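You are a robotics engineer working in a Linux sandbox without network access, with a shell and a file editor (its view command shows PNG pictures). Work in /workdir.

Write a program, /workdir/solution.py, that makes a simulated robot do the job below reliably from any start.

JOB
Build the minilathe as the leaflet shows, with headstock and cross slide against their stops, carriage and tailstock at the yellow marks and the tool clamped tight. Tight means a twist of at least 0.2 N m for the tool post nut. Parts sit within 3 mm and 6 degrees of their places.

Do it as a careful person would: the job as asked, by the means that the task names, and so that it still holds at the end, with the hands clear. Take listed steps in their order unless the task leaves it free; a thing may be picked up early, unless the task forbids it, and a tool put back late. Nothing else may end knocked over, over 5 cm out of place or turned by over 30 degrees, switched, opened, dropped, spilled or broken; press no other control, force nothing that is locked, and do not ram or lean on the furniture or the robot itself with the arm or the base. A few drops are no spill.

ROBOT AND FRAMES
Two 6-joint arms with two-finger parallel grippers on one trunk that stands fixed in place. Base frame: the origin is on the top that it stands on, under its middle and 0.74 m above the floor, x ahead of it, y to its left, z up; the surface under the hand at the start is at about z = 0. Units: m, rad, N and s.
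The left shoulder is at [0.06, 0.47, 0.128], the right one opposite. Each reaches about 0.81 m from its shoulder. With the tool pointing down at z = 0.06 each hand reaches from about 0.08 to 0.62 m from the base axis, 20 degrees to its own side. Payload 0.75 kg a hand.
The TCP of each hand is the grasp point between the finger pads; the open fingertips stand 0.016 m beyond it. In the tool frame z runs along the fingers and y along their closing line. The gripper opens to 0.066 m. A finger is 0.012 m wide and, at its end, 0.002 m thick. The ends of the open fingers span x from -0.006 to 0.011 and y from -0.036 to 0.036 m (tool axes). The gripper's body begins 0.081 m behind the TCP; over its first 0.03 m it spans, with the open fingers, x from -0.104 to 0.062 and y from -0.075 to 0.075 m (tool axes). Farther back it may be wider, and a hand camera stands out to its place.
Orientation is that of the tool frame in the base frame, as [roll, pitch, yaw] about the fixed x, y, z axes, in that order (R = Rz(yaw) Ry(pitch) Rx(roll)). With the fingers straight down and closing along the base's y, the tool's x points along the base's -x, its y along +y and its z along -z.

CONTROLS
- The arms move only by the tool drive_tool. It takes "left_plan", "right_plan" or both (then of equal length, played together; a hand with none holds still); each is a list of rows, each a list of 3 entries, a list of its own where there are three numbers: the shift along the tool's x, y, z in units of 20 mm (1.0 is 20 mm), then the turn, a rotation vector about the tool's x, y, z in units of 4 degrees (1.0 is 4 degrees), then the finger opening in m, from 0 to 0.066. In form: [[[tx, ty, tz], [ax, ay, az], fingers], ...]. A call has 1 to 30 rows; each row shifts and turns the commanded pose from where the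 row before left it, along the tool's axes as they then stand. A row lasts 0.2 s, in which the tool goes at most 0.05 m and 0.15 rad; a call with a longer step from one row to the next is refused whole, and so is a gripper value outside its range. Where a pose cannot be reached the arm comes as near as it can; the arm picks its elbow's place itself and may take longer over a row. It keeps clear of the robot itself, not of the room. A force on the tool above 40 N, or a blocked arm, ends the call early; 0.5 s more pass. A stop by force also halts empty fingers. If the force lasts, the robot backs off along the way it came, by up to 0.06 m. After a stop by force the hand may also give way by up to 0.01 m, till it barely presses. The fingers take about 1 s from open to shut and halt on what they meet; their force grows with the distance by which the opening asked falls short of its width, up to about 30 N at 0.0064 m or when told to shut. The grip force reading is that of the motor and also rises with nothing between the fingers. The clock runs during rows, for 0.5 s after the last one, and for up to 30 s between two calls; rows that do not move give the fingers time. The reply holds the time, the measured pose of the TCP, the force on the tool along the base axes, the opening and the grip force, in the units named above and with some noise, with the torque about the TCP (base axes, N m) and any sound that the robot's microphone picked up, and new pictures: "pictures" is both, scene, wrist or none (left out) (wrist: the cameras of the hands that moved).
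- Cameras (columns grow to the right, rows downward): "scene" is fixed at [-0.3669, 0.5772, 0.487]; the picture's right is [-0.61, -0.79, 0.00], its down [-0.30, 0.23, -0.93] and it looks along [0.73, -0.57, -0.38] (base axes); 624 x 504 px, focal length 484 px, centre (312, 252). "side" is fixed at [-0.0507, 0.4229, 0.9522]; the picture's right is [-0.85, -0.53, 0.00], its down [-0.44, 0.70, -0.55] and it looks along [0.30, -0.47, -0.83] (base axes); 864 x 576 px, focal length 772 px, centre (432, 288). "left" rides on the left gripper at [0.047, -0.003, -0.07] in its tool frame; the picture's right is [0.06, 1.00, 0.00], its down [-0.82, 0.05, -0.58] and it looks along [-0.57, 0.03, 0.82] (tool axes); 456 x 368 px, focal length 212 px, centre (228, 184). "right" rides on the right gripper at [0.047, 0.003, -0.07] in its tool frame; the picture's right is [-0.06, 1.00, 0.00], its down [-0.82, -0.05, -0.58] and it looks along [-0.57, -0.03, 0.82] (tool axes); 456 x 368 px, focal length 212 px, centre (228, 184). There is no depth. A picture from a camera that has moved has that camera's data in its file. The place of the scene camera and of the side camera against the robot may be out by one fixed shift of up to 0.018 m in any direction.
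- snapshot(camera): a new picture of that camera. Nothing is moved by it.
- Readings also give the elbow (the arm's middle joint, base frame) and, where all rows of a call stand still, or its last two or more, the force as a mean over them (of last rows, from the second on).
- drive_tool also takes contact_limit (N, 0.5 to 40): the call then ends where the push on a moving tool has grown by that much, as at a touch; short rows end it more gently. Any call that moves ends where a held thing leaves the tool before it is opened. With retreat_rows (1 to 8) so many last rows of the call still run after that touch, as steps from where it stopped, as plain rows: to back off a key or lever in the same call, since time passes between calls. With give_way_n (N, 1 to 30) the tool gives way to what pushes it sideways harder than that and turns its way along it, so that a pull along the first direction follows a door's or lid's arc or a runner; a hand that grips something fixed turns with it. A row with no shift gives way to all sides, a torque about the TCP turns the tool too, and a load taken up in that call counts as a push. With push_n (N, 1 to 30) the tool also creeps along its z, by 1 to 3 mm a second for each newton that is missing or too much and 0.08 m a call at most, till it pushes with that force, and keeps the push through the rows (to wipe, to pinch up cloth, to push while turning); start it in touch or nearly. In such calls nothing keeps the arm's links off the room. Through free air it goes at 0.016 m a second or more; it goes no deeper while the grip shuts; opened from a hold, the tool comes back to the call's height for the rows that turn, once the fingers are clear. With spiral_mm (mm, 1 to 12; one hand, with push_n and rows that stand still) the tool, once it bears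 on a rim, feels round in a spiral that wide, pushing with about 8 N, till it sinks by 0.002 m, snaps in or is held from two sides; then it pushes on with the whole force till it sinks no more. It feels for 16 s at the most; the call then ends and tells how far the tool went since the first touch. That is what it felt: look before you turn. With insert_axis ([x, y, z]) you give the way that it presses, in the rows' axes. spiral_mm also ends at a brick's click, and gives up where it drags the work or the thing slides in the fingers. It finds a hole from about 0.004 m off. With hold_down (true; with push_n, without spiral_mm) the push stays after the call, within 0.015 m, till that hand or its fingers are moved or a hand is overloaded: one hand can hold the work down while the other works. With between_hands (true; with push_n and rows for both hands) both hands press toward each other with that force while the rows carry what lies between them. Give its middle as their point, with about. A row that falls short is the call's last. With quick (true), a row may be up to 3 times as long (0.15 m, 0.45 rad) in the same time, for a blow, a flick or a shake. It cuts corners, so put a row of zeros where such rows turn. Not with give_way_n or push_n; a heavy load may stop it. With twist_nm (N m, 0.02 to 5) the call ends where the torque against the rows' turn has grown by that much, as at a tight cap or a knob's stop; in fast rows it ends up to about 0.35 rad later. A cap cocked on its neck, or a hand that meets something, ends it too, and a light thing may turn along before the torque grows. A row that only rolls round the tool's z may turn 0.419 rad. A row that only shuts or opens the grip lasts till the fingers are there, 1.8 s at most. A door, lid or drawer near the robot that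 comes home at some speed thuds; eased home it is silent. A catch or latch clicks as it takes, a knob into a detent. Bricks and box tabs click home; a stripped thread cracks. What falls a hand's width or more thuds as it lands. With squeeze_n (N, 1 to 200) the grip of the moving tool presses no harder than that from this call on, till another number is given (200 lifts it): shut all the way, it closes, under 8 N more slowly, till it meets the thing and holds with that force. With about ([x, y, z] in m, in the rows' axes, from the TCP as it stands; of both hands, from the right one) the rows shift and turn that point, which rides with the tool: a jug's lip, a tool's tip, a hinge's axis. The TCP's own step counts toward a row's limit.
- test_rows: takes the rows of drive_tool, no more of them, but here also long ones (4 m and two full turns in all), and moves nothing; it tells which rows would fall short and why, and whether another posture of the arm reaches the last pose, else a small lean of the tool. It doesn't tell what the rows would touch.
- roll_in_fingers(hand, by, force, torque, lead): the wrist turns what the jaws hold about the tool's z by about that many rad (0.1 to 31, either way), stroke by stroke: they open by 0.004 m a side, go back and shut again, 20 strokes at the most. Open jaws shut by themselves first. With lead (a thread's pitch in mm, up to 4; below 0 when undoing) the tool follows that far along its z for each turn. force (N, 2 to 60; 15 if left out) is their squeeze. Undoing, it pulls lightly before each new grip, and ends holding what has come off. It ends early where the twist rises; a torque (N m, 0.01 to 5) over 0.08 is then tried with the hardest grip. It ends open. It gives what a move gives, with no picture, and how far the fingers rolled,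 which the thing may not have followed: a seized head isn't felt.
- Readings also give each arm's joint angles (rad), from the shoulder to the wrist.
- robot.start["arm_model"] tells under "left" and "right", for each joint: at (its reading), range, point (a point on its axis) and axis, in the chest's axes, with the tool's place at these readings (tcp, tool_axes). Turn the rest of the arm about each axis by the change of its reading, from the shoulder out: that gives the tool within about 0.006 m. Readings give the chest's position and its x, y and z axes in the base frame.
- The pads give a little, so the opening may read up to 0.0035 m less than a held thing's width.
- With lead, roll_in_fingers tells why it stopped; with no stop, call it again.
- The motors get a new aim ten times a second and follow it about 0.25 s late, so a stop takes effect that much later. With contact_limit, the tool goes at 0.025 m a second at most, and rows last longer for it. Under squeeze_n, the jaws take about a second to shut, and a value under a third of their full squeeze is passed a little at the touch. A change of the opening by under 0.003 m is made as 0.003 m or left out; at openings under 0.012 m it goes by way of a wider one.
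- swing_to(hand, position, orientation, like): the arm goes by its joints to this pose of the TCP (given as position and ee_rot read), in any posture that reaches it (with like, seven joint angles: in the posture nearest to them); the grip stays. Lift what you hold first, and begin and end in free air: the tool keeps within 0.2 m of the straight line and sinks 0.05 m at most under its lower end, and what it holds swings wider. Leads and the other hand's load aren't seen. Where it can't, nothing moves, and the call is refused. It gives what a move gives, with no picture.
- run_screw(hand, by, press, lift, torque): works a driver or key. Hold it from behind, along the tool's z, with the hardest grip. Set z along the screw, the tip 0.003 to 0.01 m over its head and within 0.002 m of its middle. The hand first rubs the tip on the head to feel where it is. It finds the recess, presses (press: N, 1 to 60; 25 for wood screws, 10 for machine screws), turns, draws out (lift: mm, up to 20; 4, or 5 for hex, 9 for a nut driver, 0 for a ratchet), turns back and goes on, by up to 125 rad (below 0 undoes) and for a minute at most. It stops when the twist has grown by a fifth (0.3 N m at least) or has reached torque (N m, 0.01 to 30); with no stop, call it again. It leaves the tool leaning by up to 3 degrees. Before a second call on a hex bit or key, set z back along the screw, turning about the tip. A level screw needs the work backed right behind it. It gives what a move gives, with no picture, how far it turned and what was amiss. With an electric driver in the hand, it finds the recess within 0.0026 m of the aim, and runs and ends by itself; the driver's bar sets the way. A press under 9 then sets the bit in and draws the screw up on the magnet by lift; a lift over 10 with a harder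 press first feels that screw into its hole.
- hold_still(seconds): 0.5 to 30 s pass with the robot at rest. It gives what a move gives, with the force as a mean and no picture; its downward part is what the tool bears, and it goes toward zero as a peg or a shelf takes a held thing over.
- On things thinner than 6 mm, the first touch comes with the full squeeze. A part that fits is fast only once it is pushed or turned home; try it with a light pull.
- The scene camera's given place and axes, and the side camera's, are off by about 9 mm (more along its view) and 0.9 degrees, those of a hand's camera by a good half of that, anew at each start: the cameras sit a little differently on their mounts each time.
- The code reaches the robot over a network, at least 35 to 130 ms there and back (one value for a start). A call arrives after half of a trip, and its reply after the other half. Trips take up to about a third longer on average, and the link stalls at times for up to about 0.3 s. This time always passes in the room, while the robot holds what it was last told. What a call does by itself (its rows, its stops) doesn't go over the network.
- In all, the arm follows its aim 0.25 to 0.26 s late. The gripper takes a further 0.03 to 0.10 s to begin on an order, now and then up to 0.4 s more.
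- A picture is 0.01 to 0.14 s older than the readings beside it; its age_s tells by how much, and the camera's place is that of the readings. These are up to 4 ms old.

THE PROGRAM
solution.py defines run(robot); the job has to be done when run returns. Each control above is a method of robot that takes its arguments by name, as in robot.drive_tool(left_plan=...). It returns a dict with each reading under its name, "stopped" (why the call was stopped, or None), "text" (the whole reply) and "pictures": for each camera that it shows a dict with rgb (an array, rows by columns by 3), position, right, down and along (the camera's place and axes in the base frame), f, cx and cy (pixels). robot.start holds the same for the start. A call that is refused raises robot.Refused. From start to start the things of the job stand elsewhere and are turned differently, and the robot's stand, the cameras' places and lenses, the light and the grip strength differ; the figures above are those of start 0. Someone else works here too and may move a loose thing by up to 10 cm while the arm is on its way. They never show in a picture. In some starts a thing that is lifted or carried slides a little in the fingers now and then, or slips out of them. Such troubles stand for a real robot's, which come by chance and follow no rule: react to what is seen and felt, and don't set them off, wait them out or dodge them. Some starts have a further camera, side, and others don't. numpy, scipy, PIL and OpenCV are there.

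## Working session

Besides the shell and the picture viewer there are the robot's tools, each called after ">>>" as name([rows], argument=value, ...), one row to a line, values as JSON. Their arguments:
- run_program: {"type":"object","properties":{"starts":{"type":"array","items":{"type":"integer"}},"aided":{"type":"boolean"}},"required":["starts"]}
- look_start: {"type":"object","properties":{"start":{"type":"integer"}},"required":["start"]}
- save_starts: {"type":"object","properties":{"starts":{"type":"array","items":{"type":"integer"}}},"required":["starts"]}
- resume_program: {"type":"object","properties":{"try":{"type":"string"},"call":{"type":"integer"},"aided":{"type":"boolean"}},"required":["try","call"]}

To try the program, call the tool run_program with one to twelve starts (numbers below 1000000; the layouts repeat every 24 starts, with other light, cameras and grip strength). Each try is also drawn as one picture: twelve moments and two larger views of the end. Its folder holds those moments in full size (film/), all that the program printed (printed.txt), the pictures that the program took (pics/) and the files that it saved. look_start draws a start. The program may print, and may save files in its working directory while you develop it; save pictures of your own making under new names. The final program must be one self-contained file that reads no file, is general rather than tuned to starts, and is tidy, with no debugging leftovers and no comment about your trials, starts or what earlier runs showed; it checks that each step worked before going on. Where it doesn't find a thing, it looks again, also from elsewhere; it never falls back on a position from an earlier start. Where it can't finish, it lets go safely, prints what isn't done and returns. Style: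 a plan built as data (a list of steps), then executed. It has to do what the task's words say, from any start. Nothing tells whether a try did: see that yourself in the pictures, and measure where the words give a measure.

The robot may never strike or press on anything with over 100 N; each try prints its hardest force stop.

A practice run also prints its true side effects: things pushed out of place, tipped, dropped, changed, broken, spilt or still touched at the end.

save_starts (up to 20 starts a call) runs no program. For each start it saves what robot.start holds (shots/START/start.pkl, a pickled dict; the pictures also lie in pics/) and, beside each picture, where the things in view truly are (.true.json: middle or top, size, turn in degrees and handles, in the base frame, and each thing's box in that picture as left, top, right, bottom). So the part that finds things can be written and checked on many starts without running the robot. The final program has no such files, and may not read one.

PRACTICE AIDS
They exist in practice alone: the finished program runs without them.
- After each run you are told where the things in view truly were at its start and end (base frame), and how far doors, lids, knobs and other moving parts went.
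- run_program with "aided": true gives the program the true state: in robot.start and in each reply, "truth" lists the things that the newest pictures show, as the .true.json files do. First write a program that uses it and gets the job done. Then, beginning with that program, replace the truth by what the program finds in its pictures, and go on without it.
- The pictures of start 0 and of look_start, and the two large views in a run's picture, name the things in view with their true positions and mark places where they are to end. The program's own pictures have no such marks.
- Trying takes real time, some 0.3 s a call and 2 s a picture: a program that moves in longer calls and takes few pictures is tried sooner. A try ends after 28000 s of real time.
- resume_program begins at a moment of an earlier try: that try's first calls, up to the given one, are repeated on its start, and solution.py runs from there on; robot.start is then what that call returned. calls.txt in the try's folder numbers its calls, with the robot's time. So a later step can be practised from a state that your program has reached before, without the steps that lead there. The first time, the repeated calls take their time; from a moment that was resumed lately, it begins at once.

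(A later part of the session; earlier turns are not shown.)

```bash
cd /workdir && cat src/i_steps.py src/g_world.py
```

```text
from src.h_plan import *  # dev


# ---------------------------------------------------------------- the leaflet's steps

@dataclass(eq=False)
class Step:
    """A part goes to its seat on another along a way, which is given in the other's frame, from a depth before the seat.

    Its kind is "stop" or "mark" where it slides in a slot to one of these, "shaft" where it's pushed home sideways,
    "drop" where it's lowered, and "screw" for the nut. A step isn't backed if a push would slide the other part away.
    The approach leads from before the opening out into free air.
    """
    part: str
    onto: str
    seat: np.ndarray
    way: np.ndarray
    depth: float
    kind: str
    backed: bool = True
    approach: tuple = (0, 0, LIFT)

    @property
    def slides(self):
        return self.kind in ("stop", "mark")

    @property
    def lead(self):
        """The point of the part that enters first."""
        return self.way * (SHAPES[self.part].solids[0].corners @ self.way).max() * self.slides

    @property
    def play(self):
        return play(six(0.3 + (2.5 if self.slides else 1.2) * np.abs(self.way @ self.seat[:3, :3]), 0.7))

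    @property
    def hold(self):
        """How far the part has to be in to stay there when it's let go."""
        return {"drop": 3, "screw": 1.5}.get(self.kind, min(self.depth / 2, 28))

    def pose_at(self, part, onto, short=0.0):
        """The part's pose a distance short of its seat, turned as near to its present pose as its symmetry allows."""
        twins = onto.T @ moved(self.seat, -short * self.way) @ symmetries(self.part)
        T = twins[norm(gap(twins, part.T)[:, 3:]).argmin()]
        return T @ turn(Z, rotvec(inv(T) @ part.T)[2] / DEG * part.shape.round)

    def errors(self, part, onto):
        """How far a part is short of its seat, its leading point off to the side, and by what angle it's turned."""
        seat, way = self.pose_at(part, onto), onto.T[:3, :3] @ self.way
        off = apply(part.T, self.lead) - apply(seat, self.lead)
        return -off @ way, off - (off @ way) * way, norm(gap(seat, part.T)[3:])

    def has_entered(self, part, onto, by=2):
        short, aside, angle = self.errors(part, onto)
        return -40 < short < self.depth - by and norm(aside) < 4 and angle < 12 * DEG


PLAN = [
    Step("headstock", "bed", shift(-99.3, 0, 44), -X, 260, "stop"),
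    Step("gear", "headstock", shift(-25, 0, SPINDLE_HEIGHT) @ turn(Y, -90), X, 15.1, "shaft", backed=False),
    Step("chuck", "headstock", shift(25, 0, SPINDLE_HEIGHT) @ turn(Y, 90), -X, 14.8, "shaft"),
    Step("motor", "headstock", shift(0, 0, 55.9), -Z, 9.5, "drop"),
    Step("guard", "bed", shift(-136.8, 0, 10.1), -Z, 11.7, "drop", approach=(-32, 0, 12)),
    Step("carriage", "bed", shift(6, 0, 44.1), -X, 151.8, "mark"),
    Step("slide", "carriage", shift(0, -13.8, 15.9), Y, 75.6, "stop"),
    Step("post", "slide", shift(0, -12, 9.9), -Z, 29.6, "drop"),
    Step("tool", "post", shift(-9.9, -2, 3.9), -Z, 4.8, "drop"),
    Step("ring", "post", shift(0, 0, 11.9), -Z, 17.7, "drop"),
    Step("nut", "ring", shift(0, 0, 7.8), -Z, 9.9, "screw"),
    Step("tailstock", "bed", shift(96, 0, 44.1), -X, 61.7, "mark"),
    Step("centre", "tailstock", shift(7, 0, SPINDLE_HEIGHT) @ turn(Y, -90), X, 28.8, "shaft", backed=False),
    Step("stop", "bed", shift(144.3, 0, 10.1), -Z, 11.7, "drop"),
    Step("wheel", "slide", shift(0, -49.9, 4.7) @ turn(X, 90), Y, 14.8, "shaft"),
    Step("wheel", "tailstock", shift(22, 0, SPINDLE_HEIGHT) @ turn(Y, 90), -X, 14.4, "shaft", backed=False),
]
LINE_UP = 5


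def way_home(thing):
    """The shift that would bring a mounted thing to its place, by its own slot and those of the parts that carry it."""
    total = np.zeros(3)
    for link, step in product(thing.chain[:-1], PLAN):
        if step.slides and step.part == link.name:
            short = step.errors(link, link.carrier)[0]
            total += link.carrier.T[:3, :3] @ step.way * (max(short, 0) if step.kind == "stop" else short)
    return total


def seat_places(step, onto, start=None):
    """The ways onto a seat: all the way in, or in a slot also part way, from outside or from a distance in the slot."""
    first = step.depth + LINE_UP if start is None else start
    ends = [0]
    if step.slides:
        ends += [end for end in np.arange(step.depth - 50, 10, -35) if end < first - 20]
    places = []
    for end in ends:
        distances = np.linspace(first, end, int(abs(first - end) / 25) + 2)
        path = onto.T @ moved(step.seat, -np.outer(distances, step.way))
        if start is None:
            path = np.r_[moved(path[0], np.outer((1, 0.65, 0.3), onto.T[:3, :3] @ step.approach)), path]
        cost = (REGRIP_COST + end / 50) * (end > 0)
        places += [Place(path @ twin, RELEASE_GAP, cost, step.kind, end) for twin in symmetries(step.part)]
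    return places


def rehearsal(T):
    """Each step, with the thing that its part goes onto and all that stands built by then, for a bed at a pose."""
    built = [Thing("bed", SHAPES["bed"], T)]
    for step in PLAN:
        yield step, next(thing for thing in built if thing.name == step.onto), built
        built = built + [Thing(step.part, SHAPES[step.part], next(thing.T for thing in built if thing.name == step.onto) @ step.seat)]


def buildable(arms, T, things):
    """Whether every part can be brought to its seat on a bed at a pose; those at the ends are tried first."""
    stages = sorted(rehearsal(T), key=lambda stage: -norm((stage[1].T @ stage[0].seat - T)[:2, 3]))
    return all(fitting(arms, [place for place in seat_places(step, onto) if not place.short], grips(step.part), things + built)
               for step, onto, built in stages)


# ---------------------------------------------------------------- dragging the bed

DRAG_STRIDE, BED_PIVOT = 15, 125
BED_OUTLINE = skin([box("black", 155.7, 44.8, (4, 8))], 14)


def dragged(T, at, by):
    """The bed's pose after its point at a distance along it has been shifted; its other end trails."""
    point = apply(T, at * X) + by
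    along = unit(point - apply(T, -np.sign(at) * BED_PIVOT * X)) * np.sign(at)
    return pose(point, np.c_[along, np.cross(Z, along), Z]) @ shift(-at)


def awkwardness(arms, T):
    """For a bed at a pose: by how many degrees an arm's waist would be overturned to hold a hand above either end."""
    ends = apply(T, np.outer(SIDES, 165 * X))[:, None, :2] - [arm.shoulder[:2] for arm in arms]
    waists = np.abs(np.arctan2(ends[..., 1], ends[..., 0])) / DEG + np.maximum(np.abs(norm(ends) - 410) - 190, 0)
    return np.maximum(waists.min(1) - 70, 0).max()


def plan_drag(arms, bed, fixed, loose):
    """The easiest drag after which the lathe can be built, and the loose things that are in its way; or None."""
    options, least = [], min(room(fixed, apply(bed.T, BED_OUTLINE), table=False) - 1, 10)
    for at, angle in product((-100, -60, 60, 110), range(-100, 101, 10)):
        way, path = turn(Z, angle)[:3, 0] * np.sign(at) * DRAG_STRIDE, [bed.T]
        for _ in range(19):
            path = path + [dragged(path[-1], at, path[-1][:3, :3] @ way)]
            if room(fixed, apply(path[-1], BED_OUTLINE), table=False) < least:
                break
            if awkwardness(arms, path[-1]) < 13:
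                blockers = in_the_way(loose, apply(np.array(path), BED_OUTLINE), 15)
                options.append((len(path) + 4 * len(blockers) + awkwardness(arms, path[-1]), at, np.array(path), blockers))
    for cost, at, path, blockers in sorted(options, key=lambda option: option[0])[:100]:
        things = fixed + [thing for thing in loose if thing not in blockers]
        there, back = Place(path, PICK_GAP), Place(path[::-1], PICK_GAP)
        holds = fitting(arms, [there], pinched("bed", Y, 45.6, (at, 0, 32), 9, 0), things, 4)
        holds = [hold for hold in holds if hand_way(*hold, back, things)[1] > 2]
        if holds and buildable(arms, path[-1], fixed):
            return Move(*holds[0], back, there, cost), blockers
    return None
from src.f_find import *  # dev


# ---------------------------------------------------------------- what is where

LEAST_SUPPORT = 0.3


def play(spread, frame=np.eye(4)):
    """The play of a thing that may move by a spread along the axes of a frame, which is given in its own."""
    R = frame[:3, :3]
    return np.block([[R, np.tensordot(frame[:3, 3], CROSS, 1) @ R], [0 * R, R]]) * spread


def play_in_hand(grip):
    """The play of a part that the tool holds at a pose in the part's frame."""
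    return play(six((1.0, 0.3, 1.0), (1, 2.5, 1)), grip)


FIXED, LEVEL, LYING = play(six(0, 0)), play(six((2, 2, 0), (0, 0, 1))), play(six(1.5, 3))


class World:
    """The known things and the arms' errors, all kept up to date from pictures by one Kalman filter."""

    def __init__(self, arms, covariance):
        size = len(CALIBRATION_SPREAD)
        self.slots = {arm: slice(n * size, (n + 1) * size) for n, arm in enumerate(arms)}
        self.postures = {arm: arm.q + np.pi for arm in arms}
        self.covariance, self.things = covariance, []

    def put(self, thing, T, play, carrier=None):
        """Starts afresh on a thing, at a pose that is known to within its play."""
        if thing not in self.slots:
            self.slots[thing] = slice(len(self.covariance), len(self.covariance) + 6)
            self.covariance = np.pad(self.covariance, (0, 6))
        if thing not in self.things:
            self.things.append(thing)
        self.covariance[self.slots[thing]] = self.covariance[:, self.slots[thing]] = 0
        thing.carrier, thing.local, thing.play, thing.missed = carrier, inv(carrier.T) @ T if carrier else T, play, 0
        self.loosen(thing, 1)

    def loosen(self, thing, share):
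        """Allows for a thing's having moved by a share of its play."""
        self.covariance[self.slots[thing], self.slots[thing]] += share ** 2 * thing.play @ thing.play.T

    def follow(self, picture, thing, reach=1):
        """Looks within a thing's play for a pose that a picture bears out clearly better. Returns whether there is one."""
        start = best = thing.local
        others = [t for t in self.things if t is not thing and picture.may_show(t)]
        slack = reach * thing.play * (norm(thing.play.T) > 1 if len(thing.chain) > 1 else 1)

        def worth(widths, share):
            return sum(e.length * (e.support() - 0.62) for e in fit(thing, [picture], others, widths, share * slack))

        least = max(worth([1], 0), 0) + 7
        for size in np.linspace(0, 4, 12 * reach):
            thing.local = stepped(start, slack @ RANDOM.normal(size=6) * size)
            gain = worth((6, 3, 1.5, 0.8), 3 / np.sqrt(reach))
            if gain > least and np.abs(np.linalg.pinv(slack) @ gap(np.eye(4), inv(start) @ thing.local)).max() < 8:
                best, least = thing.local, gain
        thing.local = best
        if best is not start:
            self.put(thing, thing.T, thing.play, thing.carrier)
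        return best is not start

    def change_posture(self, arm, q):
        """The part of an arm's errors that goes with its posture fades as it moves."""
        kept = np.exp(-0.02 - norm(q - self.postures[arm]) / (40 * DEG))
        slot = slice(self.slots[arm].stop - 6, self.slots[arm].stop)
        self.postures[arm], arm.calibration = q, np.r_[arm.calibration[:-6], kept * arm.calibration[-6:]]
        self.covariance[slot] *= kept
        self.covariance[:, slot] *= kept
        self.covariance[slot, slot] += (1 - kept ** 2) * np.diag(POSTURE_SPREAD ** 2)

    def jacobian(self, picture, thing, points, slopes):
        """How offsets across a thing's edges change with the filter's state."""
        J = np.zeros((len(points), len(self.covariance)))
        for link in thing.chain:
            J[:, self.slots[link]] = gradients(link.T, points, slopes)
        if thing.chain[-1].carrier is not picture.arm:
            J[:, self.slots[picture.arm]] = -gradients(picture.T, points, slopes) @ picture.sway
        return J

    def see(self, picture, things):
        """Corrects the state by some things' edges in a picture. Returns the support and the length of each one's edges."""
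        arm = picture.arm
        self.change_posture(arm, picture.q)
        scene = [t for t in self.things if picture.may_show(t)]
        things = [t for t in things if t in scene]
        before, calibration = {t: t.local for t in self.things}, arm.calibration

        def move(step):
            arm.calibration = calibration + step[self.slots[arm]]
            picture.T = arm.camera(picture.q)
            for thing, local in before.items():
                thing.local = stepped(local, step[self.slots[thing]])

        def doubt(edges):
            points, _, slopes = edges.now()
            J = self.jacobian(picture, edges.thing, points, slopes)
            return np.clip(np.sqrt((J @ self.covariance * J).sum(1).mean()), 1.3, 6)

        def settle(found, widths, step):
            for share in (0, 0, 0.3, 0.6, 1, 1):
                H, b = 0 * self.covariance, 0 * step
                for edges, width in zip(found, widths):
                    points, slopes, away, weights = edges.equations(width ** (1 - share) * 0.7 ** share)
                    J = self.jacobian(picture, edges.thing, points, slopes)
                    H, b = H + J.T * weights @ J, b + J.T @ (weights * away)
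                covariance = np.linalg.solve(np.eye(len(H)) + self.covariance @ H, self.covariance)
                step = covariance @ (b + H @ step)
                move(step)
            return step, covariance

        zero, support = np.zeros(len(self.covariance)), {}
        move(zero)
        first = [e for e in (Edges(picture, t, scene, 14) for t in things) if e.length > 8]
        while True:
            step, covariance = settle(first, [doubt(e) for e in first], zero)
            found = [Edges(picture, e.thing, scene, 4) if np.abs(e.now()[1]).max() > 2.5 else e for e in first]
            if found != first:
                step, covariance = settle([e for e in found if len(e)], np.ones(len(found)), step)
            support.update((e.thing, (e.support(), e.length)) for e in found)
            if all(support[e.thing][0] > LEAST_SUPPORT for e in first):
                self.covariance = (covariance + covariance.T) / 2
                return support
            first = [e for e in first if support[e.thing][0] > LEAST_SUPPORT]
            move(zero)
```

```bash
cd /workdir && cat src/h_plan.py
```

```text
from src.g_world import *  # dev


# ---------------------------------------------------------------- keeping clear

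def skin(solids, spacing):
    """Points spread over the surfaces of solids."""
    points = []
    for solid in solids:
        first, second = np.split(solid.corners, 2)
        for ring in np.linspace(first, second, int(norm(second - first).max() / spacing) + 2):
            for a, b in zip(ring, np.roll(ring, 1, 0)):
                points += list(np.linspace(a, b, int(norm(b - a) / spacing) + 1, endpoint=False))
        points += [(corner + end.mean(0)) / 2 for end in (first, second) for corner in end]
    points = np.array(points)
    return points[np.unique(np.rint(points / (0.2 * spacing)), axis=0, return_index=True)[1]]


FINGER_SKIN, HAND_SKIN = skin(fingers(0.02)[:4], 10), skin(HAND + fingers(OPEN)[4:], 26)
FINGER_CORNERS, HAND_CORNERS = Shape(*fingers(0.02)[:4]).corners, Shape(*HAND).corners
AMPLE = 30.0


@cache
def part_skin(shape):
    return skin(shape.solids, 12)


def opened(points, opening):
    """Points on the shut fingers, at an opening."""
    return points + np.outer(np.sign(points[:, 1]), Y) * opening / 2


def hand_skin(opening):
    """Points on the hand in the tool's frame, and the margin that each one keeps."""
    tips = opened(FINGER_SKIN, opening)
    return np.r_[tips, HAND_SKIN], np.r_[(FINGERTIP[2] - tips[:, 2]) / 30, np.full(len(HAND_SKIN), 5)]


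def room(things, points, margins=0.0, table=True):
    """For each set of points: the least gap between balls round them and the things, up to AMPLE."""
    flat, margins = points.reshape(-1, 3), np.broadcast_to(margins, points.shape[:-1]).ravel()
    bottom = flat[:, 2] - margins
    least = np.minimum(bottom, AMPLE) if table else np.full(len(flat), AMPLE)
    low, high = flat.min(0) - margins.max() - AMPLE, flat.max(0) + margins.max() + AMPLE
    for thing in things:
        T = thing.T
        corners = apply(T, thing.shape.corners)
        first, last = corners.min(0), corners.max(0)
        if np.all((last > low) & (first < high)):
            near = np.flatnonzero(bottom < last[2] + AMPLE)
            near = near[np.maximum(first - flat[near], flat[near] - last).max(1) - margins[near] < least[near]]
            least[near] = np.minimum(least[near], thing.shape.distance(apply(inv(T), flat[near])) - margins[near])
    return least.reshape(points.shape[:-1]).min(-1)


def arm_room(arm, q, opening, things, held=None):
    """The least gap between the things and an arm, with what it holds, in each of several postures."""
    _, joints, axes = arm.frames(q)
    shoulder, elbow, wrist = np.moveaxis(joints[:, 1:4], 1, 0)
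    bend = shoulder + (rot(-UPPER_ARM[0] / UPPER_ARM[2] * axes[:, 1]) @ (elbow - shoulder)[..., None])[..., 0]
    links = np.moveaxis(np.r_[np.linspace(shoulder, bend, 7)[4:], np.linspace(elbow, wrist, 8)], 0, 1)
    points, margins = hand_skin(opening)
    if held:
        points = np.r_[points, apply(arm.eye() @ held.local, part_skin(held.shape))]
        margins = np.pad(margins, (0, len(points) - len(margins)))
    things = things + [Thing("robot", OWN_FOOT, shift(*arm.shoulder[:2]))]
    return room(things, np.concatenate([links, apply(arm.tool(q), points)], 1), np.r_[np.linspace(52, 40, 11), margins])


def duration(arm, first, second):
    """Roughly how many rows an arm takes from one posture to another."""
    change = np.abs(second - first)
    return np.maximum(norm(change * (450, 450, 350, 150, 200, 0)) / 42, norm(change) / 0.14)


def route(arm, goal, things, held=None):
    """Closely spaced postures that lead an arm clear of the things to a goal, and the room at each; or None."""
    start, tight = arm.q, np.inf
    between = np.array([start, (start + goal) / 2, goal])
    raised = arm.solve(moved(arm.tool(between)[:, None], np.outer((25, 60, 120, 200), Z))).reshape(-1, 6)
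    leant = (between[:, None] + np.array([(0, -15, 0, 0, 0, 0), (0, -20, -15, 0, 25, 0)]) * DEG).reshape(-1, 6)
    for scattered in (0, 40):
        tried = np.linspace(start, goal, scattered) + RANDOM.normal(size=(scattered, 6)) * 20 * DEG - np.array([0, 15, 0, 0, 0, 0]) * DEG
        nodes = np.r_[raised[np.isfinite(raised[:, 0])], leant, tried, [arm.parked]]
        nodes = np.r_[[start, goal], np.clip(nodes, JOINT_LOW, JOINT_HIGH)]
        gaps = arm_room(arm, nodes, arm.fingers, things, held)
        tight = min(4, gaps[:2].min() - 1)
        nodes = nodes[(gaps > 10) | (np.arange(len(nodes)) < 2)]
        costs, legs = duration(arm, nodes[:, None], nodes) + 1, {}
        for _ in range(150):
            lengths, before = shortest_path(costs, indices=0, return_predecessors=True)
            if not np.isfinite(lengths[1]):
                break
            pairs = [(before[1], 1)]
            while pairs[0][0]:
                pairs.insert(0, (before[pairs[0][0]], pairs[0][0]))
            fresh = [pair for pair in pairs if pair not in legs]
            if not fresh:
                return tuple(np.concatenate(part) for part in zip(*map(legs.get, pairs)))
            for i, j in fresh:
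                postures = np.linspace(nodes[i], nodes[j], int(2 * costs[i, j]) + 1)[1:]
                gaps = arm_room(arm, postures, arm.fingers, things, held)
                legs[i, j] = postures, gaps
                low = np.maximum(100 - arm.frames(postures)[0][:, 2, 3], 0)
                costs[i, j] += (((AMPLE - gaps) / 12) ** 2 + (low / 40) ** 2).sum() if gaps.min() > tight else np.inf
    return None


def viewpoint(arm, spot, distance, things, earlier):
    """A posture from which the camera has a free view of a spot between the fingers, unlike earlier views; or None."""
    leans = [turn(rot(Z * way * DEG) @ X, tilt) for tilt in (18, 36) for way in range(0, 360, 45)] + [shift()]
    tools = pose(spot) @ np.array(leans)[:, None] @ turn(Z, np.arange(0, 360, 30)) @ turn(Y, 180) @ shift(5, 0, -distance)
    q = arm.solve(tools.reshape(-1, 4, 4))
    q = q[np.isfinite(q[:, 0])]
    eyes = arm.camera(q)[:, :3, 3]
    sights = unit(eyes - spot)
    novelty = np.min([norm(sights - unit(eye - spot)) for eye in earlier] + [np.full(len(q), 1.3)], 0)
    around = spot + 15 * VIEWS[::15]
    for n in np.argsort(strain(q) + duration(arm, arm.q, q) / 25 - 6 * novelty + 4 * np.abs(sights[:, 2] - 0.7))[:60]:
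        others = [thing for thing in things if norm(thing.middle - spot) > 20]
        free = cast(others, eyes[n], unit(around - eyes[n]))[0] > norm(around - eyes[n]) - 30
        if free.mean() > 0.8 and arm_room(arm, q[n:n + 1], OPEN, things)[0] > 14:
            return q[n]
    return None


# ---------------------------------------------------------------- choosing grips

STAND_OFF, LIFT, PICK_GAP, RELEASE_GAP, LEAST_ROOM, THIN, REGRIP_COST = 40, 30, 5, 3, 0.4, 16, 6


@dataclass(eq=False)
class Grip:
    """The tool's pose in a part's frame."""
    T: np.ndarray
    width: float
    cost: float = 0


@dataclass
class Place:
    """The poses through which a held part comes to rest, or backwards, through which it's taken away.

    The gap is the room for each finger as it comes or goes. A thin part that lies askew is twisted into the last pose as
    the fingers shut.
    """
    path: np.ndarray
    gap: float
    cost: float = 0
    kind: str = "rest"
    short: float = 0
    askew: Thing = None


def pinched(name, axis, width, middle, depth, cost):
    """The grips all round a closing line that don't touch the part elsewhere."""
    other = np.roll(axis, 1)
    poses = (pose(middle, np.array([np.c_[np.cross(side * axis, other), side * axis, other] for side in SIDES]))[:, None]
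             @ turn(Y, np.arange(0, 360, 15)) @ shift(0 if name == "nut" else -2.5, 0, depth - FINGERTIP[2])).reshape(-1, 4, 4)
    points, margins = hand_skin(width + 2 * RELEASE_GAP)
    clear = room([Thing(name, SHAPES[name], shift())], apply(poses, points), margins, table=False) > 0.5
    return [Grip(T, width, cost) for T in poses[clear]]


@cache
def grips(name):
    """All the good ways to grip a part."""
    return [grip for rank, (axis, width, middle, depths) in enumerate(PINCHES[name]) for depth in depths
            for grip in pinched(name, axis, width, middle, depth, rank + 0.7 * (depth < depths[0]))]


@cache
def odd_grips(name):
    """Shallower grips, and grips away from the middle of the faces."""
    shape, found = SHAPES[name], []
    for rank, (axis, width, middle, depths) in enumerate(PINCHES[name]):
        asides = [] if shape.round else [by * np.roll(axis, n) for by in (-20, -9, 9, 20) for n in (1, 2)]
        for aside, less in [(0 * X, 2), (0 * X, 4)] + [(aside, 0) for aside in asides] + [(aside, 3) for aside in asides]:
            if shape.distance(middle + 1.2 * aside + np.outer(SIDES, axis) * (width / 2 - 1.2)).max() < 0.3 or not aside.any():
                found += pinched(name, axis, width, middle + aside, depths[-1] - less, rank + 2 + less / 3 + norm(aside) / 10)
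    return found


def symmetries(name, flips=False):
    """The turns that leave a part as it is."""
    shape = SHAPES[name]
    turns = turn(Z, np.arange(0, 360, 15 if shape.round else 180 if name == "stop" else 360))
    return np.r_[turns, turns @ pose(2 * shape.centre) @ turn(X, 180)] if flips and name == "ring" else turns


def from_above(T, height=LIFT):
    return moved(T, np.outer((height, height / 3, 0), Z))


def pick_places(part):
    """The ways to take up a loose part: as it lies, or twisting it a little."""
    T = moved(part.T, Z * max(-apply(part.T, part.shape.corners)[:, 2].min(), 0))
    places = [Place(from_above(T @ twin), PICK_GAP) for twin in symmetries(part.name, flips=True)]
    for degrees in (-36, -18, 18, 36) * any(width < THIN for _, width, *_ in PINCHES[part.name]) * (not part.shape.round):
        twisted = pose(part.middle) @ turn(Z, degrees) @ pose(-part.middle) @ T
        places.append(Place(from_above(twisted), 2.5 * PICK_GAP, 5 + abs(degrees) / 8, askew=Thing(part.name, part.shape, T)))
    return places


def rests(part, things, ups, avoided=()):
    """Places where a part can be set down on the free table with one of some axes up, well away from avoided things."""
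    places, spots = [], np.c_[even_points(260) * (440, 760) + (90, -440), np.full(260, 6)]
    free = np.minimum(clearance(things, spots, table=False), clearance(avoided, spots, table=False) - 60)
    for rank, up in enumerate(ups):
        T = pose(R=Rotation.align_vectors(Z, up)[0].as_matrix()) @ pose(-part.shape.centre)
        corners = apply(T, part.shape.corners)
        spare = free - norm(corners[:, :2]).max()
        chosen = np.flatnonzero(spare > 10)[:60]
        for n, yaw in product(chosen, np.arange(0, 360, 30)):
            rest = shift(*spots[n, :2], -corners[:, 2].min()) @ turn(Z, yaw + 7 * n) @ T
            places.append(Place(from_above(rest), PICK_GAP, 0.7 * rank + 8 / spare[n]))
    return places


def strain(q):
    """A cost for joints near the ends of their ranges."""
    return 2 * np.exp(-np.minimum(q - JOINT_LOW, JOINT_HIGH - q) / (7 * DEG)).sum(-1)


def rough_costs(arms, places, choices):
    """For each place, and each arm with each grip: a lower bound of the cost of holding the part there."""
    tools = np.array([place.path[-1] for place in places])[:, None] @ np.array([grip.T for grip in choices])
    corners = np.array([np.r_[HAND_CORNERS, opened(FINGER_CORNERS, grip.width + 2 * RELEASE_GAP)] for grip in choices])
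    lowest = np.concatenate([np.einsum("pgi,gci->pgc", some[..., 2, :3], corners, optimize=True).min(-1)
                             for some in np.array_split(tools, len(tools) // 100 + 1)]) + tools[..., 2, 3]
    costs = np.full((len(arms),) + lowest.shape, np.inf)
    for arm, cost in zip(arms, costs):
        stretch = norm(apply(tools, -WRIST_TO_TCP * Z) - arm.shoulder) / (norm(UPPER_ARM) + FOREARM)
        near = (lowest > 0.5) & (stretch < 1)
        cost[near] = (np.nan_to_num(strain(arm.solve(tools[near], exact=False)), nan=np.inf)
                      + 3.5 * (1 + tools[near][:, 2, 2]) + 2 * stretch[near] ** 6)
    return np.hstack(costs + [grip.cost for grip in choices]) + [[place.cost] for place in places]


def hand_way(arm, grip, place, things):
    """The postures in which an arm holds a part along a place's path, and the least room on that and on the way out."""
    tools, count = place.path @ grip.T, len(place.path)
    q = arm.solve(np.r_[tools, tools[-1] @ pose(np.outer((0, 0.2, 0.5, 1), -STAND_OFF * Z))])
    unfit = (place.kind == "screw" and tools[-1, 2, 2] > -0.995) or (place.askew and grip.width > THIN)
    if unfit or not np.abs(np.diff(q, axis=0)).max() < 25 * DEG:
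        return q, 0
    least = arm_room(arm, q[count:], min(grip.width + 2 * place.gap, OPEN), things + [place.askew] * bool(place.askew)).min()
    return q, min(least, arm_room(arm, q[:count], grip.width, things).min()) if least > LEAST_ROOM else 0


def fitting(arms, places, choices, things, count=1):
    """The first few pairs of an arm and one of some grips, cheapest first, that have room at one of the places."""
    if not choices:
        return []
    costs, holds, found = rough_costs(arms, places, choices), list(product(arms, choices)), []
    order = np.argsort(costs, axis=None)[:np.isfinite(costs).sum()]
    for row, column in zip(*np.unravel_index(order[::len(order) // 1500 + 1], costs.shape)):
        if len(found) < count and holds[column] not in found and hand_way(*holds[column], places[row], things)[1] > LEAST_ROOM:
            found.append(holds[column])
    return found


def in_the_way(things, points, margin):
    return [thing for thing in things if room([thing], points, table=False).min() < margin]


def blur(arm, grip, part, things, picture):
    """How far a gripped part's origin could be off without the hand's camera showing it, in pictures like a given one."""
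    view = copy(picture)
    view.arm, view.width, view.usable, view.T = arm, grip.width, picture.usable.copy(), part.T @ grip.T @ arm.eye()
    view.mask_fingers()
    edges, steps = Edges(view, part, [part] + [thing for thing in things if view.may_show(thing)], 0), play_in_hand(grip.T)
    points, _, slopes = edges.now()
    J = gradients(part.T, points, slopes) @ steps
    return np.sqrt(np.trace(steps[:3] @ np.linalg.solve(np.eye(6) + J.T * edges.trust @ J / np.hypot(1, edges.length / 50), steps[:3].T)))


def further_cost(arm, grip, place, part, things, picture):
    """What a place costs beyond the rough cost: for tight room, strain, a poor view and likeness to failed tries."""
    q, least = hand_way(arm, grip, place, things)
    if least <= LEAST_ROOM:
        return np.inf
    seen = blur(arm, grip, Thing(part.name, part.shape, place.path[-1]), things, picture)
    failed = sum(4 * np.exp(-norm(gap(tool, place.path[-1] @ grip.T) / six(40, 25)) ** 2) for tool in part.failed_tries)
    return (strain(q).max() - strain(q[len(place.path) - 1]) + 4 / least + failed
            + (1 if place.kind == "rest" else 4) * max(seen - 0.25, 0))


def cheapest(picks, seats, stops):
    """Rows and columns of the cheapest way from a pick to a seat in cost tables, with up to three stops to change grip."""
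    values = [seats.min(0)]
    for _ in range(3 if len(stops) else 0):
        onward = (stops + values[-1]).min(1)[:, None]
        values.append(np.minimum(values[0], REGRIP_COST + (stops + onward).min(0)))
    totals = picks.min(0) + values[-1]
    column = totals.argmin()
    chain = [(picks[:, column].argmin(), column)]
    while values.pop()[column] < seats[:, column].min():
        onward = stops + values[-1]
        row = (stops[:, column] + onward.min(1)).argmin()
        chain += [(len(picks) + len(seats) + row, column), (len(picks) + len(seats) + row, onward[row].argmin())]
        column = chain[-1][1]
    return chain + [(len(picks) + seats[:, column].argmin(), column)], totals.min()


@dataclass
class Move:
    """One arm takes a part at one place and brings it to another."""
    arm: Arm
    grip: Grip
    source: Place
    target: Place
    cost: float


def plan_move(arms, part, sources, targets, things, picture, holding=None):
    """The first move of the cheapest way to bring a part to one of the targets, or None. Holding is an arm and its grip."""
    if not targets:
        return None
    choices = grips(part.name) + ([holding[1]] if holding else [])
    for places in (targets,) if holding else (sources, targets):
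        if len(fitting(arms, places, choices, things, 2)) < 2:
            choices = choices + [grip for _, grip in fitting(arms, places, odd_grips(part.name), things, 12)]
    places, ends = sources + targets, [len(sources), len(sources) + len(targets)]
    costs, checked, best = rough_costs(arms, places, choices), set(), None
    holds = list(product(arms, choices))
    if holding:
        costs[:ends[0]] = np.inf
        costs[0, holds.index(holding)] = 0
        checked.add((0, holds.index(holding)))
    for ups in ([], RESTS[part.name][:1], RESTS[part.name][1:]):
        more = rests(part, things, ups) if sources[0].kind != "slot" else []
        if more:
            rough = rough_costs(arms, more, choices)
            useful = np.flatnonzero(np.isfinite(rough).any(1))
            places, costs = places + [more[row] for row in useful], np.r_[costs, rough[useful]]
        for patience in np.arange(0.3, 25, 0.03):
            chain, bound = cheapest(*np.split(costs, ends))
            if bound == np.inf or (best and best.cost < bound + patience):
                break
            for row, column in chain:
                if (row, column) not in checked and bound < np.inf:
                    extra = further_cost(*holds[column], places[row], part, things, picture)
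                    costs[row, column], bound = costs[row, column] + extra, bound + extra
                    checked.add((row, column))
            if bound < (best.cost if best else np.inf):
                best = Move(*holds[chain[0][1]], places[chain[0][0]], places[chain[1][0]], bound)
        STATS.append(round(patience / .03))  # dev
        if best and best.cost < REGRIP_COST * (4 if ups else 2):
            break
    return best


STATS = []  # dev
```

```bash
cd /workdir && cat src/c_vis.py src/d_arm.py; cat devrun.py
```

```text
from src.a_geo import *  # dev


# ---------------------------------------------------------------- fitting shapes to pictures

class Picture:
    """A camera picture with the best estimate T of the camera's pose."""

    def __init__(self, data):
        self.rgb = np.ascontiguousarray(data["rgb"], np.uint8)
        self.f, self.centre = data["f"], np.array([data["cx"], data["cy"]]) - 0.5
        axes = np.linalg.svd(np.c_[data["right"], data["down"], data["along"]])
        self.T = pose(np.array(data["position"]) * 1000, axes[0] @ axes[2])
        self.usable = np.zeros(self.rgb.shape[:2], np.uint8)
        self.usable[3:-3, 3:-3] = 1

    def project(self, points):
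        """Pixels and depths of points."""
        local = (points - self.T[:3, 3]) @ self.T[:3, :3]
        return local[..., :2] / np.maximum(local[..., 2:], 1) * self.f + self.centre, local[..., 2]

    def rays(self, pixels):
        flat = (pixels - self.centre) / self.f
        return unit(flat @ self.T[:3, :2].T + self.T[:3, 2])

    def shows(self, pixels):
        height, width = self.usable.shape
        column, row = np.clip(np.rint(pixels), 0, (width - 1, height - 1)).astype(int).T
        return self.usable[row, column].T > 0

    def may_show(self, thing):
        x, y, depth = (thing.middle - self.T[:3, 3]) @ self.T[:3, :3]
        half = self.centre / self.f
        return bool(np.all(np.abs([x, y]) - half * depth < thing.shape.radius * np.hypot(1, half)))


LOST = np.inf


@dataclass(eq=False)
class Thing:
    """A shape with its pose in the frame of whatever carries it.

    Its play holds the steps by which it may easily move. Missed counts the edge marks that pictures have lately failed
    to show; it's LOST while the pose is no more than a guess. The failed tries are poses of the tool that held it.
    """
    name: str
    shape: Shape
    local: np.ndarray
    carrier: "Thing" = None
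    play: np.ndarray = None
    missed: float = 0
    failed_tries: tuple = ()

    @property
    def T(self):
        return self.carrier.T @ self.local if self.carrier else self.local

    @property
    def middle(self):
        return apply(self.T, self.shape.centre)

    @property
    def chain(self):
        """The thing, the thing that carries it, and so on."""
        return [self] + (self.carrier.chain if isinstance(self.carrier, Thing) else [])


def clearance(things, points, table=True):
    """How far points are from the nearest of the things, or the table; negative inside."""
    least = points[:, 2] if table else np.full(len(points), np.inf)
    for thing in things:
        least = np.minimum(least, thing.shape.distance(apply(inv(thing.T), points)))
    return least


def cast(things, eye, rays):
    """Range, normal and material of what unit rays meet first: one of the things, or the table."""
    down = rays[:, 2] < -0.05
    reach = np.where(down, -eye[2] / np.minimum(rays[:, 2], -0.05), 1e4)
    normal, material = np.tile(Z, (len(rays), 1)), np.where(down, MATERIAL["table"], MATERIAL["unknown"])
    for thing in things:
        T = thing.T
        R, to_centre = T[:3, :3], apply(T, thing.shape.centre) - eye
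        near = np.flatnonzero(to_centre @ to_centre - (rays @ to_centre) ** 2 < thing.shape.radius ** 2)
        if near.size:
            r, n, m = thing.shape.cast((eye - T[:3, 3]) @ R, rays[near] @ R)
            hit = r < reach[near]
            reach[near[hit]], normal[near[hit]], material[near[hit]] = r[hit], n[hit] @ R.T, m[hit]
    return reach, normal, material


def colour_steps():
    """For each pair of materials, the direction in which the colour changes; zero where it may go either way."""
    colours = np.array([colour for colour, *_ in MATERIALS.values()], np.float32)
    step = colours[None] - colours[:, None]
    sure = norm(step) > 60
    for a, b in product(("metal", "unknown"), MATERIALS):
        if a == "unknown" or b not in ("black", "hole", "finger", "red", "blue"):
            sure[MATERIAL[a], MATERIAL[b]] = sure[MATERIAL[b], MATERIAL[a]] = False
    return unit(step) * sure[..., None]


COLOUR_STEPS = colour_steps()
MODEL_ERROR = 0.2


class Edges:
    """The edges that a thing should show in a picture, and how edge-like the picture is across each of them."""

    STEP = 0.5

    def __init__(self, picture, thing, scene, search, spacing=3.0):
        self.picture, self.thing = picture, thing
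        shape, eye = thing.shape, picture.T[:3, 3]
        facing = (shape.normals @ apply(inv(thing.T), eye) > shape.offsets)[shape.sides]
        index = np.flatnonzero(np.where(shape.outline_only, facing[:, 0] ^ facing[:, 1], facing.any(1)))
        points = apply(thing.T, shape.marks[index])
        pixels, depth = picture.project(points)
        along = picture.project(points + shape.pieces[index] @ thing.T[:3, :3].T)[0] - pixels
        length = norm(along) * ((depth > 20) & picture.shows(pixels))
        spaced = np.diff(np.floor(np.cumsum(length) / spacing), prepend=0) > 0
        index, points, pixels, along = index[spaced], points[spaced], pixels[spaced], unit(along[spaced])
        across = along[:, ::-1] * (-1, 1)

        rays = picture.rays(np.concatenate([pixels, pixels - 0.7 * across, pixels + 0.7 * across]))
        reach, normal, material = (np.stack(np.split(a, 3)) for a in cast(scene, eye, rays))
        hits = np.stack(np.split(rays, 3)) * reach[..., None]
        flush = ((normal[1] * normal[2]).sum(1) > 0.85) & (np.abs(((hits[1] - hits[2]) * normal[1]).sum(1)) < 0.6)
        keep = (reach[0] > norm(points - eye) - 0.7) & ~(flush & (material[1] == material[2]))
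        keep &= picture.shows(pixels + 2 * across) & picture.shows(pixels - 2 * across)
        self.index, self.pixels, self.across = index[keep], pixels[keep], across[keep]
        self.step = COLOUR_STEPS[material[1], material[2]][keep]
        self.trust = np.where(self.step.any(1), 1.0, np.where((material[1] == material[2])[keep], 0.4, 0.7))
        self.length, self.roughness = self.trust.sum(), MODEL_ERROR * picture.f / depth[spaced][keep]
        self.offsets = np.arange(-search, search + 0.1, self.STEP)
        self.strength = self.scan(along[keep]) if keep.any() else np.zeros((0, len(self.offsets)))

    def __len__(self):
        return len(self.index)

    def scan(self, along):
        """Between 0 and 1 at each offset across each edge: how much it looks like the expected edge."""
        offsets = np.arange(-3, len(self.offsets) + 3) * self.STEP + self.offsets[0]
        grid = self.pixels[:, None] + offsets[:, None] * self.across[:, None]
        colour = sum(cv2.remap(self.picture.rgb, (grid + side * along[:, None]).astype(np.float32), None,
                               cv2.INTER_LINEAR, borderMode=cv2.BORDER_REPLICATE) / np.float32(3) for side in (-1.3, 0, 1.3))
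        change = (colour[:, 4:] + colour[:, 3:-1] - colour[:, 1:-3] - colour[:, :-4]) / 2
        size = np.where(self.step.any(1)[:, None], np.einsum("nkc,nc->nk", change, self.step), norm(change))
        before, here, after = size[:, :-2], size[:, 1:-1], size[:, 2:]
        peak = (here > before) & (here >= after) & (here > 0) & self.picture.shows(grid[:, 3:-3])
        self.places = self.offsets + self.STEP * np.clip((after - before) / np.maximum(4 * here - 2 * before - 2 * after, 1e-6), -0.5, 0.5)
        contrast = here / (8 + 0.1 * colour[:, 3:-3].mean(2))
        return peak * contrast ** 2 / (1 + contrast ** 2)

    def now(self):
        """For the present poses: the points, their offsets across the edges, and the offsets' gradients."""
        picture = self.picture
        points = apply(self.thing.T, self.thing.shape.marks[self.index])
        pixels, depth = picture.project(points)
        slope = np.c_[self.across * picture.f, -((pixels - picture.centre) * self.across).sum(1)] / np.maximum(depth, 10)[:, None]
        return points, ((pixels - self.pixels) * self.across).sum(1), slope @ picture.T[:3, :3].T

    def match(self, offsets, width):
        """How far the likeliest edge lies from each offset, and how sure it is."""
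        away = self.places - offsets[:, None]
        chance = self.strength * np.exp(-0.5 * away ** 2 / (width ** 2 + self.roughness[:, None] ** 2))
        total = chance.sum(1)
        return (chance * away).sum(1) / (total + 1e-9), self.trust * total / (total + 0.25)

    def equations(self, width):
        """Points on the edges, the gradients of their offsets, how far these are off, and their weights."""
        points, offsets, slopes = self.now()
        away, weights = self.match(offsets, width)
        return points, slopes, away, weights / ((0.3 + width) ** 2 + self.roughness ** 2) / np.hypot(1, weights.sum() / 50)

    def support(self):
        """The share of the edges that the picture bears out at the present poses."""
        return self.match(self.now()[1], 0.7)[1].sum() / 0.8 / max(self.length, 1e-9)


def gradients(T, points, slopes):
    """How offsets with these slopes at these points change as a frame shifts and turns along its own axes."""
    return np.c_[slopes @ T[:3, :3], np.cross(points - T[:3, 3], slopes) @ T[:3, :3]]


def stepped(T, step):
    """T shifted and turned along its own axes."""
    return T @ pose(step[..., :3], rot(step[..., 3:]))


def fit(thing, pictures, others, widths, play):
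    """Moves a thing, with those of the others that it carries, within a play onto their edges. Returns the edges."""
    start, total, scene = thing.local, np.zeros(6), others + [thing]
    for width in widths:
        found = [Edges(p, t, scene, np.ceil(2.5 * width + 1)) for p in pictures for t in scene if thing in t.chain]
        found = [edges for edges in found if len(edges) > 3]
        for _ in range(2):
            H, b = np.eye(6), -total
            for edges in found:
                points, slopes, away, weights = edges.equations(width)
                J = gradients(thing.T, points, slopes) @ play
                H, b = H + J.T * weights @ J, b + J.T @ (weights * away)
            total += np.linalg.solve(H, b)
            thing.local = stepped(start, play @ total)
    return found
from src.a_geo import *  # dev


# ---------------------------------------------------------------- one arm

UPPER_ARM, FOREARM, WRIST_TO_TCP = np.array([59.55, 0, 300]), 300.0, 200.0
# The part of each joint's range that is used: elbow up, and clear of the stretched elbow and wrist.
JOINT_LOW = np.array([-75, -75, 24, -135, 8, -173]) * DEG
JOINT_HIGH = np.array([75, 68, 165, 135, 124, 173]) * DEG
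OUTWARD_WAIST = 63 * DEG
FLANGE = turn(Y, 90)[:3, :3]
OPEN = 66.0
FINGERTIP = np.array([3.0, 0, 16])
# How far an aim has to lead each joint to overcome its friction; how that grows, and how the joint sags, per N m of the
# arm's own weight; and how far the joint gives per N mm of load.
DEAD_BAND = np.array([0.14, 0.19, 0.33, 0.07, 0.07, 0.2]) * DEG
BAND_GROWTH = np.array([0, 0.082, 0, 0, 0, 0]) * DEG
SAG = np.array([0, 0.14, 0.16, 0.7, 0.5, 0]) * DEG
GIVE = DEG / np.array([1800, 4500, 4300, 440, 700, 200])
# Spread of an arm's errors: joint zeros, camera mount, place and lean of the foot, flex under its own weight, and a
# rest in each joint that changes with the posture.
POSTURE_SPREAD = np.array([0.05, 0.05, 0.05, 0.1, 0.1, 0.1]) * DEG
CALIBRATION_SPREAD = np.r_[np.array([1, 0.4, 0.4, 2.5, 2.5, 2.5]) * DEG, six((0.4, 0.3, 0.7), 0.4), six((4, 4, 1.5), 0.3)[:5],
                           np.full(3, 0.15 * DEG), POSTURE_SPREAD]


class Arm:
    """Kinematics, calibration and present state of one arm. Joint angles are as the right arm counts them."""

    def __init__(self, name, start):
        self.name = name
        self.side = side = 1 if name == "left" else -1
        self.shoulder = (np.array(start["arm_model"][name]["point"][1]) + start["chest position"]) * 1000
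        self.signs = np.array([-side, 1, 1, -side, 1, -side])
        along = unit(np.array([-0.573, 0.034 * side, 0.819]))
        right = unit(np.cross([-0.817, 0.049 * side, -0.574], along))
        self.mount = pose((47.3, -2.8 * side, -70), np.c_[right, np.cross(along, right), along])
        self.calibration = np.zeros(len(CALIBRATION_SPREAD))
        self.read(start)
        self.aim, self.trim, self.anchored, self.fingers, self.load = self.q, np.zeros(6), False, OPEN, 0
        self.parked = self.station(0, 300, 0, 0, 480)

    def frames(self, q):
        """Tool pose as the motors tell it, with a point on each joint's axis and the axes."""
        R = rot(q[..., None] * np.array([Z, Y, Y, X, Y, X]) - np.outer(np.arange(6) == 2, Y * np.pi / 2))
        for joint in range(1, 6):
            R[..., joint, :, :] = R[..., joint - 1, :, :] @ R[..., joint, :, :]
        elbow = self.shoulder + R[..., 1, :, :] @ UPPER_ARM
        wrist = elbow + R[..., 2, :, 0] * FOREARM
        points = np.stack(np.broadcast_arrays(self.shoulder, self.shoulder, elbow, wrist, wrist, wrist), -2)
        axes = transposed(R)[..., np.arange(6), (2, 1, 1, 0, 1, 0), :]
        return pose(wrist + WRIST_TO_TCP * R[..., 5, :, 0], R[..., 5, :, :] @ FLANGE), points, axes

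    def jacobian(self, q, about=(0, 0, 0)):
        """How a point given in the tool's frame shifts, and the tool turns, with each joint."""
        T, points, axes = self.frames(q)
        return transposed(np.concatenate([np.cross(axes, apply(T, about)[..., None, :] - points), axes], -1))

    def weight_torque(self, q):
        """Torque of the arm's own weight on each joint, N m."""
        T, points, axes = self.frames(q)
        shoulder, elbow, wrist = np.moveaxis(points[..., 1:4, :], -2, 0)
        centres = np.stack([0.3 * shoulder + 0.7 * elbow, (elbow + wrist) / 2, apply(T, (-10, 0, -110))], -2)
        levers = (centres[..., None, :, :] - points[..., None, :]) / 1000
        torques = 7.7 * (levers[..., 0] * axes[..., 1:2] - levers[..., 1] * axes[..., :1])
        return (torques * (np.arange(6)[:, None] <= (1, 2, 5))).sum(-1)

    def errors(self, q, calibration):
        """What has to be added to the joint readings, and the pose that takes the told foot to the true one."""
        c, zero = calibration, 0 * calibration[..., :1]
        flex = np.concatenate([zero, zero, c[..., 17:20], zero], -1) * self.weight_torque(q)
        foot = nudge(pose(self.shoulder), np.concatenate([c[..., 12:17], zero], -1)) @ pose(-self.shoulder)
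        return c[..., :6] + c[..., 20:] + flex, foot

    def tool(self, q=None, calibration=None):
        """True pose of the tool."""
        q = self.q if q is None else q
        offsets, foot = self.errors(q, self.calibration if calibration is None else calibration)
        return foot @ self.frames(q + offsets)[0]

    def eye(self, calibration=None):
        """True pose of the hand camera in the tool's frame."""
        error = (self.calibration if calibration is None else calibration)[..., 6:12]
        return nudge(pose(FINGERTIP), error) @ pose(-FINGERTIP) @ self.mount

    def camera(self, q=None, calibration=None):
        return self.tool(q, calibration) @ self.eye(calibration)

    @property
    def T(self):
        """What the hand holds is placed against its camera."""
        return self.camera()

    def solve(self, T, exact=True):
        """Joint readings at which the tool is truly at T; not a number where the arm can't get there."""
        T = inv(self.errors(self.q, self.calibration)[1]) @ T
        x, y, z = np.moveaxis(T[..., :3, 3] - WRIST_TO_TCP * T[..., :3, 2] - self.shoulder, -1, 0)
        out, upper, kink = np.hypot(x, y), norm(UPPER_ARM), np.arctan2(UPPER_ARM[0], UPPER_ARM[2])
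        reach, waist = np.clip(np.hypot(out, z), 20, upper + FOREARM - 0.1), np.arctan2(y, x)
        shoulder = np.arctan2(out, z) - kink - np.arccos((upper ** 2 + reach ** 2 - FOREARM ** 2) / (2 * upper * reach))
        elbow = np.pi + kink - np.arccos((upper ** 2 + FOREARM ** 2 - reach ** 2) / (2 * upper * FOREARM))
        forearm = rot(Z * waist[..., None]) @ rot(Y * (shoulder + elbow - np.pi / 2)[..., None])
        M = transposed(forearm) @ T[..., :3, :3] @ FLANGE.T
        q = np.stack([waist, shoulder, elbow, np.arctan2(M[..., 1, 0], -M[..., 2, 0]),
                      np.arccos(np.clip(M[..., 0, 0], -1, 1)), np.arctan2(M[..., 0, 1], M[..., 0, 2])], -1)
        q = q - self.errors(q if exact else self.q, self.calibration)[0]
        within = ((q > JOINT_LOW) & (q < JOINT_HIGH)).all(-1) & (self.side * q[..., 0] < OUTWARD_WAIST)
        return np.where(within[..., None], q, np.nan)

    def station(self, waist, reach, roll, tilt=15, height=415):
        """A posture with the wrist at a reach and height, turned toward the other arm by the waist, and the tool down."""
        return self.solve(shift(*self.shoulder[:2]) @ turn(Z, -self.side * waist) @ shift(reach, 0, height) @ turn(Z, roll)
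                          @ turn(Y, 180 + tilt) @ shift(0, 0, WRIST_TO_TCP))

    def read(self, reply):
        """Takes the readings of a reply; the fine position reading sharpens the coarse joint angles."""
        name = self.name
        q = np.array(reply[name + "_joint angles"])[[0, 1, 3, 4, 5, 6]] * self.signs
        told = pose(np.array(reply[name + "_position"]) * 1000, Rotation.from_euler("xyz", reply[name + "_ee_rot"]).as_matrix())
        weights = 1 / six(0.07, 0.06)
        J = self.jacobian(q) * weights[:, None]
        self.q = q + np.linalg.solve(J.T @ J + np.eye(6) / 0.0006 ** 2, J.T @ (gap(self.frames(q)[0], told) * weights))
        self.width, self.twist = reply[name + "_gripper_width"] * 1000, -told[:3, 2] @ reply[name + "_moment"]

    def aims(self, postures, push=(0, 0, 0), about=(0, 0, 0)):
        """The aims that take the joints through postures against their friction, pushing with a point of the tool."""
        change = np.diff(postures, axis=0, prepend=[self.q])
        lead = np.sign(change) * (np.abs(change) > 0.02 * DEG)
        loads = np.asarray(push) @ self.jacobian(postures, about)[:, :3] + self.load * self.jacobian(postures, FINGERTIP)[:, 2]
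        weight = self.weight_torque(postures)
        return postures - SAG * weight - self.trim + (DEAD_BAND + BAND_GROWTH * np.abs(weight)) * lead + GIVE * loads, lead[-1]

    def rows(self, aims):
        """Rows that lead the commanded pose through joint aims, and the aim that each row ends at."""
        path = [self.aim]
        for aim in aims:
            count = excess = 1
            while excess >= 1:
                count = int(np.ceil(count * excess))
                part = np.linspace(path[-1], aim, count + 1)
                poses = self.frames(part)[0]
                steps = gap(poses[:-1], poses[1:])
                excess = max(norm(steps[:, :3]).max() / 42, norm(steps[:, 3:]).max() / 0.14)
            path += list(part[1:])
        poses = self.frames(np.array(path))[0]
        steps = inv(poses[:-1]) @ poses[1:]
        return [[(s[:3, 3] / 20).tolist(), (rotvec(s) / (4 * DEG)).tolist(), self.fingers / 1000] for s in steps], path[1:]

import glob, traceback, os
REAL_LIMIT=3900; EXPLORE_ONLY=False
_note=Rig.note
def _checkpoint(self,step):
    state={k:v for k,v in self.__dict__.items() if k not in('robot','log','parts','corrections','deadline')}
    state['parts']={PLAN.index(s):p for s,p in self.parts.items()}
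    class P(pickle.Pickler):
        def persistent_id(self,o):
            if isinstance(o,Shape):
                return next((k for k,v in SHAPES.items() if v is o),None) or {id(ROOM):'ROOM',id(TRUNK):'TRUNK',id(ARM_FOOT):'ARM_FOOT'}[id(o)]
            if isinstance(o,type) and o.__name__ in('Arm','Thing','World','HandPicture'): return 'class '+o.__name__
    with open(f'ck{self.calls}.pkl','wb') as f: P(f).dump(state)
    self.note('STEP',step.part)
    _save(self)
def _save(self):
    with open('log.pkl','ab') as f:
        for n,e in enumerate(self.log):
            if e: pickle.dump(dict(e,n=n,white={a.name:getattr(a,'white',None) for a in self.arms}),f); self.log[n]=None
Builder.checkpoint=_checkpoint
def load_checkpoint(rig,f):
    class U(pickle.Unpickler):
        def persistent_load(self,k): return SHAPES[k] if k in SHAPES else globals()[k.replace('class ','')]
    state=U(open(f,'rb')).load()
    state['parts']={PLAN[i]:p for i,p in state['parts'].items()}
    rig.__dict__.update(state)
TRUE={'bed':'lathe bed','motor':'motor unit','slide':'cross slide','post':'tool post','ring':'clamp ring','stop':'end stop','tool':'turning tool','centre':'tail centre','guard':'gear guard','gear':'spindle gear','chuck':'lathe chuck','wheel':'handwheel','nut':'tool post nut'}
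def _keep(self,seen):
    for t in seen:
        same=[o for o in self.truth if o['name']==t['name']]
        if t['name']=='handwheel':
            same=[o for o in same if not any(o is n for n in seen)] if len(same)>1 else []
        if same:
            o=min(same,key=lambda o:norm(np.subtract(o['centre'],t['centre']))); self.truth=[x for x in self.truth if x is not o]
        self.truth=self.truth+[t]
Rig.keep_truth=_keep
def verdict(self):
    bed=[t for t in self.truth if t['name']=='lathe bed']
    if not bed: return 'no truth'
    T=shift(*np.array(bed[0]['centre'][:2])*1000)@turn(Z,bed[0]['yaw']); out=[]
    for step,onto,built in rehearsal(T):
        S=onto.T@step.seat; c=apply(S,SHAPES[step.part].centre)
        t=min((t for t in self.truth if t['name']==TRUE.get(step.part,step.part)),key=lambda t:norm(np.array(t['centre'])*1000-c),default=None)
        if t is None: out.append(step.part+':?'); continue
        e=(np.array(t['centre'])*1000-c)@T[:3,:3]; yaw=(t['yaw']-bed[0]['yaw']+180)%360-180
        bad=not SHAPES[step.part].round and ((abs(yaw)>3 and not(step.part=='stop' and abs(yaw)>176)) or t['tilt']>2)
        if norm(e)>1.7 or bad: out.append(f"{step.part}:{e.round(1)}"+(f" y{yaw:.0f} t{t['tilt']}" if bad else ''))
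    return ' '.join(out) or 'all within 1.7'
def run(robot):
    import sys
    out=sys.stdout; sys.stdout=sys.stderr=open('notes.txt','w',buffering=1)
    try: run_(robot)
    finally:
        sys.stdout=out; print(open('notes.txt').read().splitlines()[-4][:100])
def run_(robot):
    rig=Builder(robot)
    import signal, resource
    def _alarm(*a): raise OutOfTime('alarm')
    try: signal.signal(signal.SIGALRM,_alarm); signal.alarm(REAL_LIMIT)
    except ValueError: print('no alarm')
    _send=Rig.send; t0=time.time()
    def send(self,*a,**k):
        if time.time()-t0>REAL_LIMIT: raise OutOfTime('real time')
        return _send(self,*a,**k)
    Rig.send=send
    pickle.dump({k:v for k,v in robot.start.items() if k!='pictures'},open('start.pkl','wb'))
    try:
        if robot.start['time']>1: load_checkpoint(rig,open('/workdir/resume.txt').read().strip())
        else: rig.explore()
        if EXPLORE_ONLY: rig.checkpoint(PLAN[0]); return rig.note('rss',resource.getrusage(0).ru_maxrss//1024,'cpu',time.process_time(),'real',time.time()-t0)
        if not rig.parts: rig.prepare()
        rig.build()
    except Exception: traceback.print_exc()
    try: rig.finish()
    except Exception: traceback.print_exc()
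    rig.note('LEFT',[s.part for s in PLAN if not rig.is_done(s)])
    rig.note(rig.report(PLAN))
    rig.note('TRUTH',verdict(rig))
    _save(rig)
    rig.note('cpu',round(time.process_time()),'rss',resource.getrusage(0).ru_maxrss//1024,'real',round(time.time()-t0))
```

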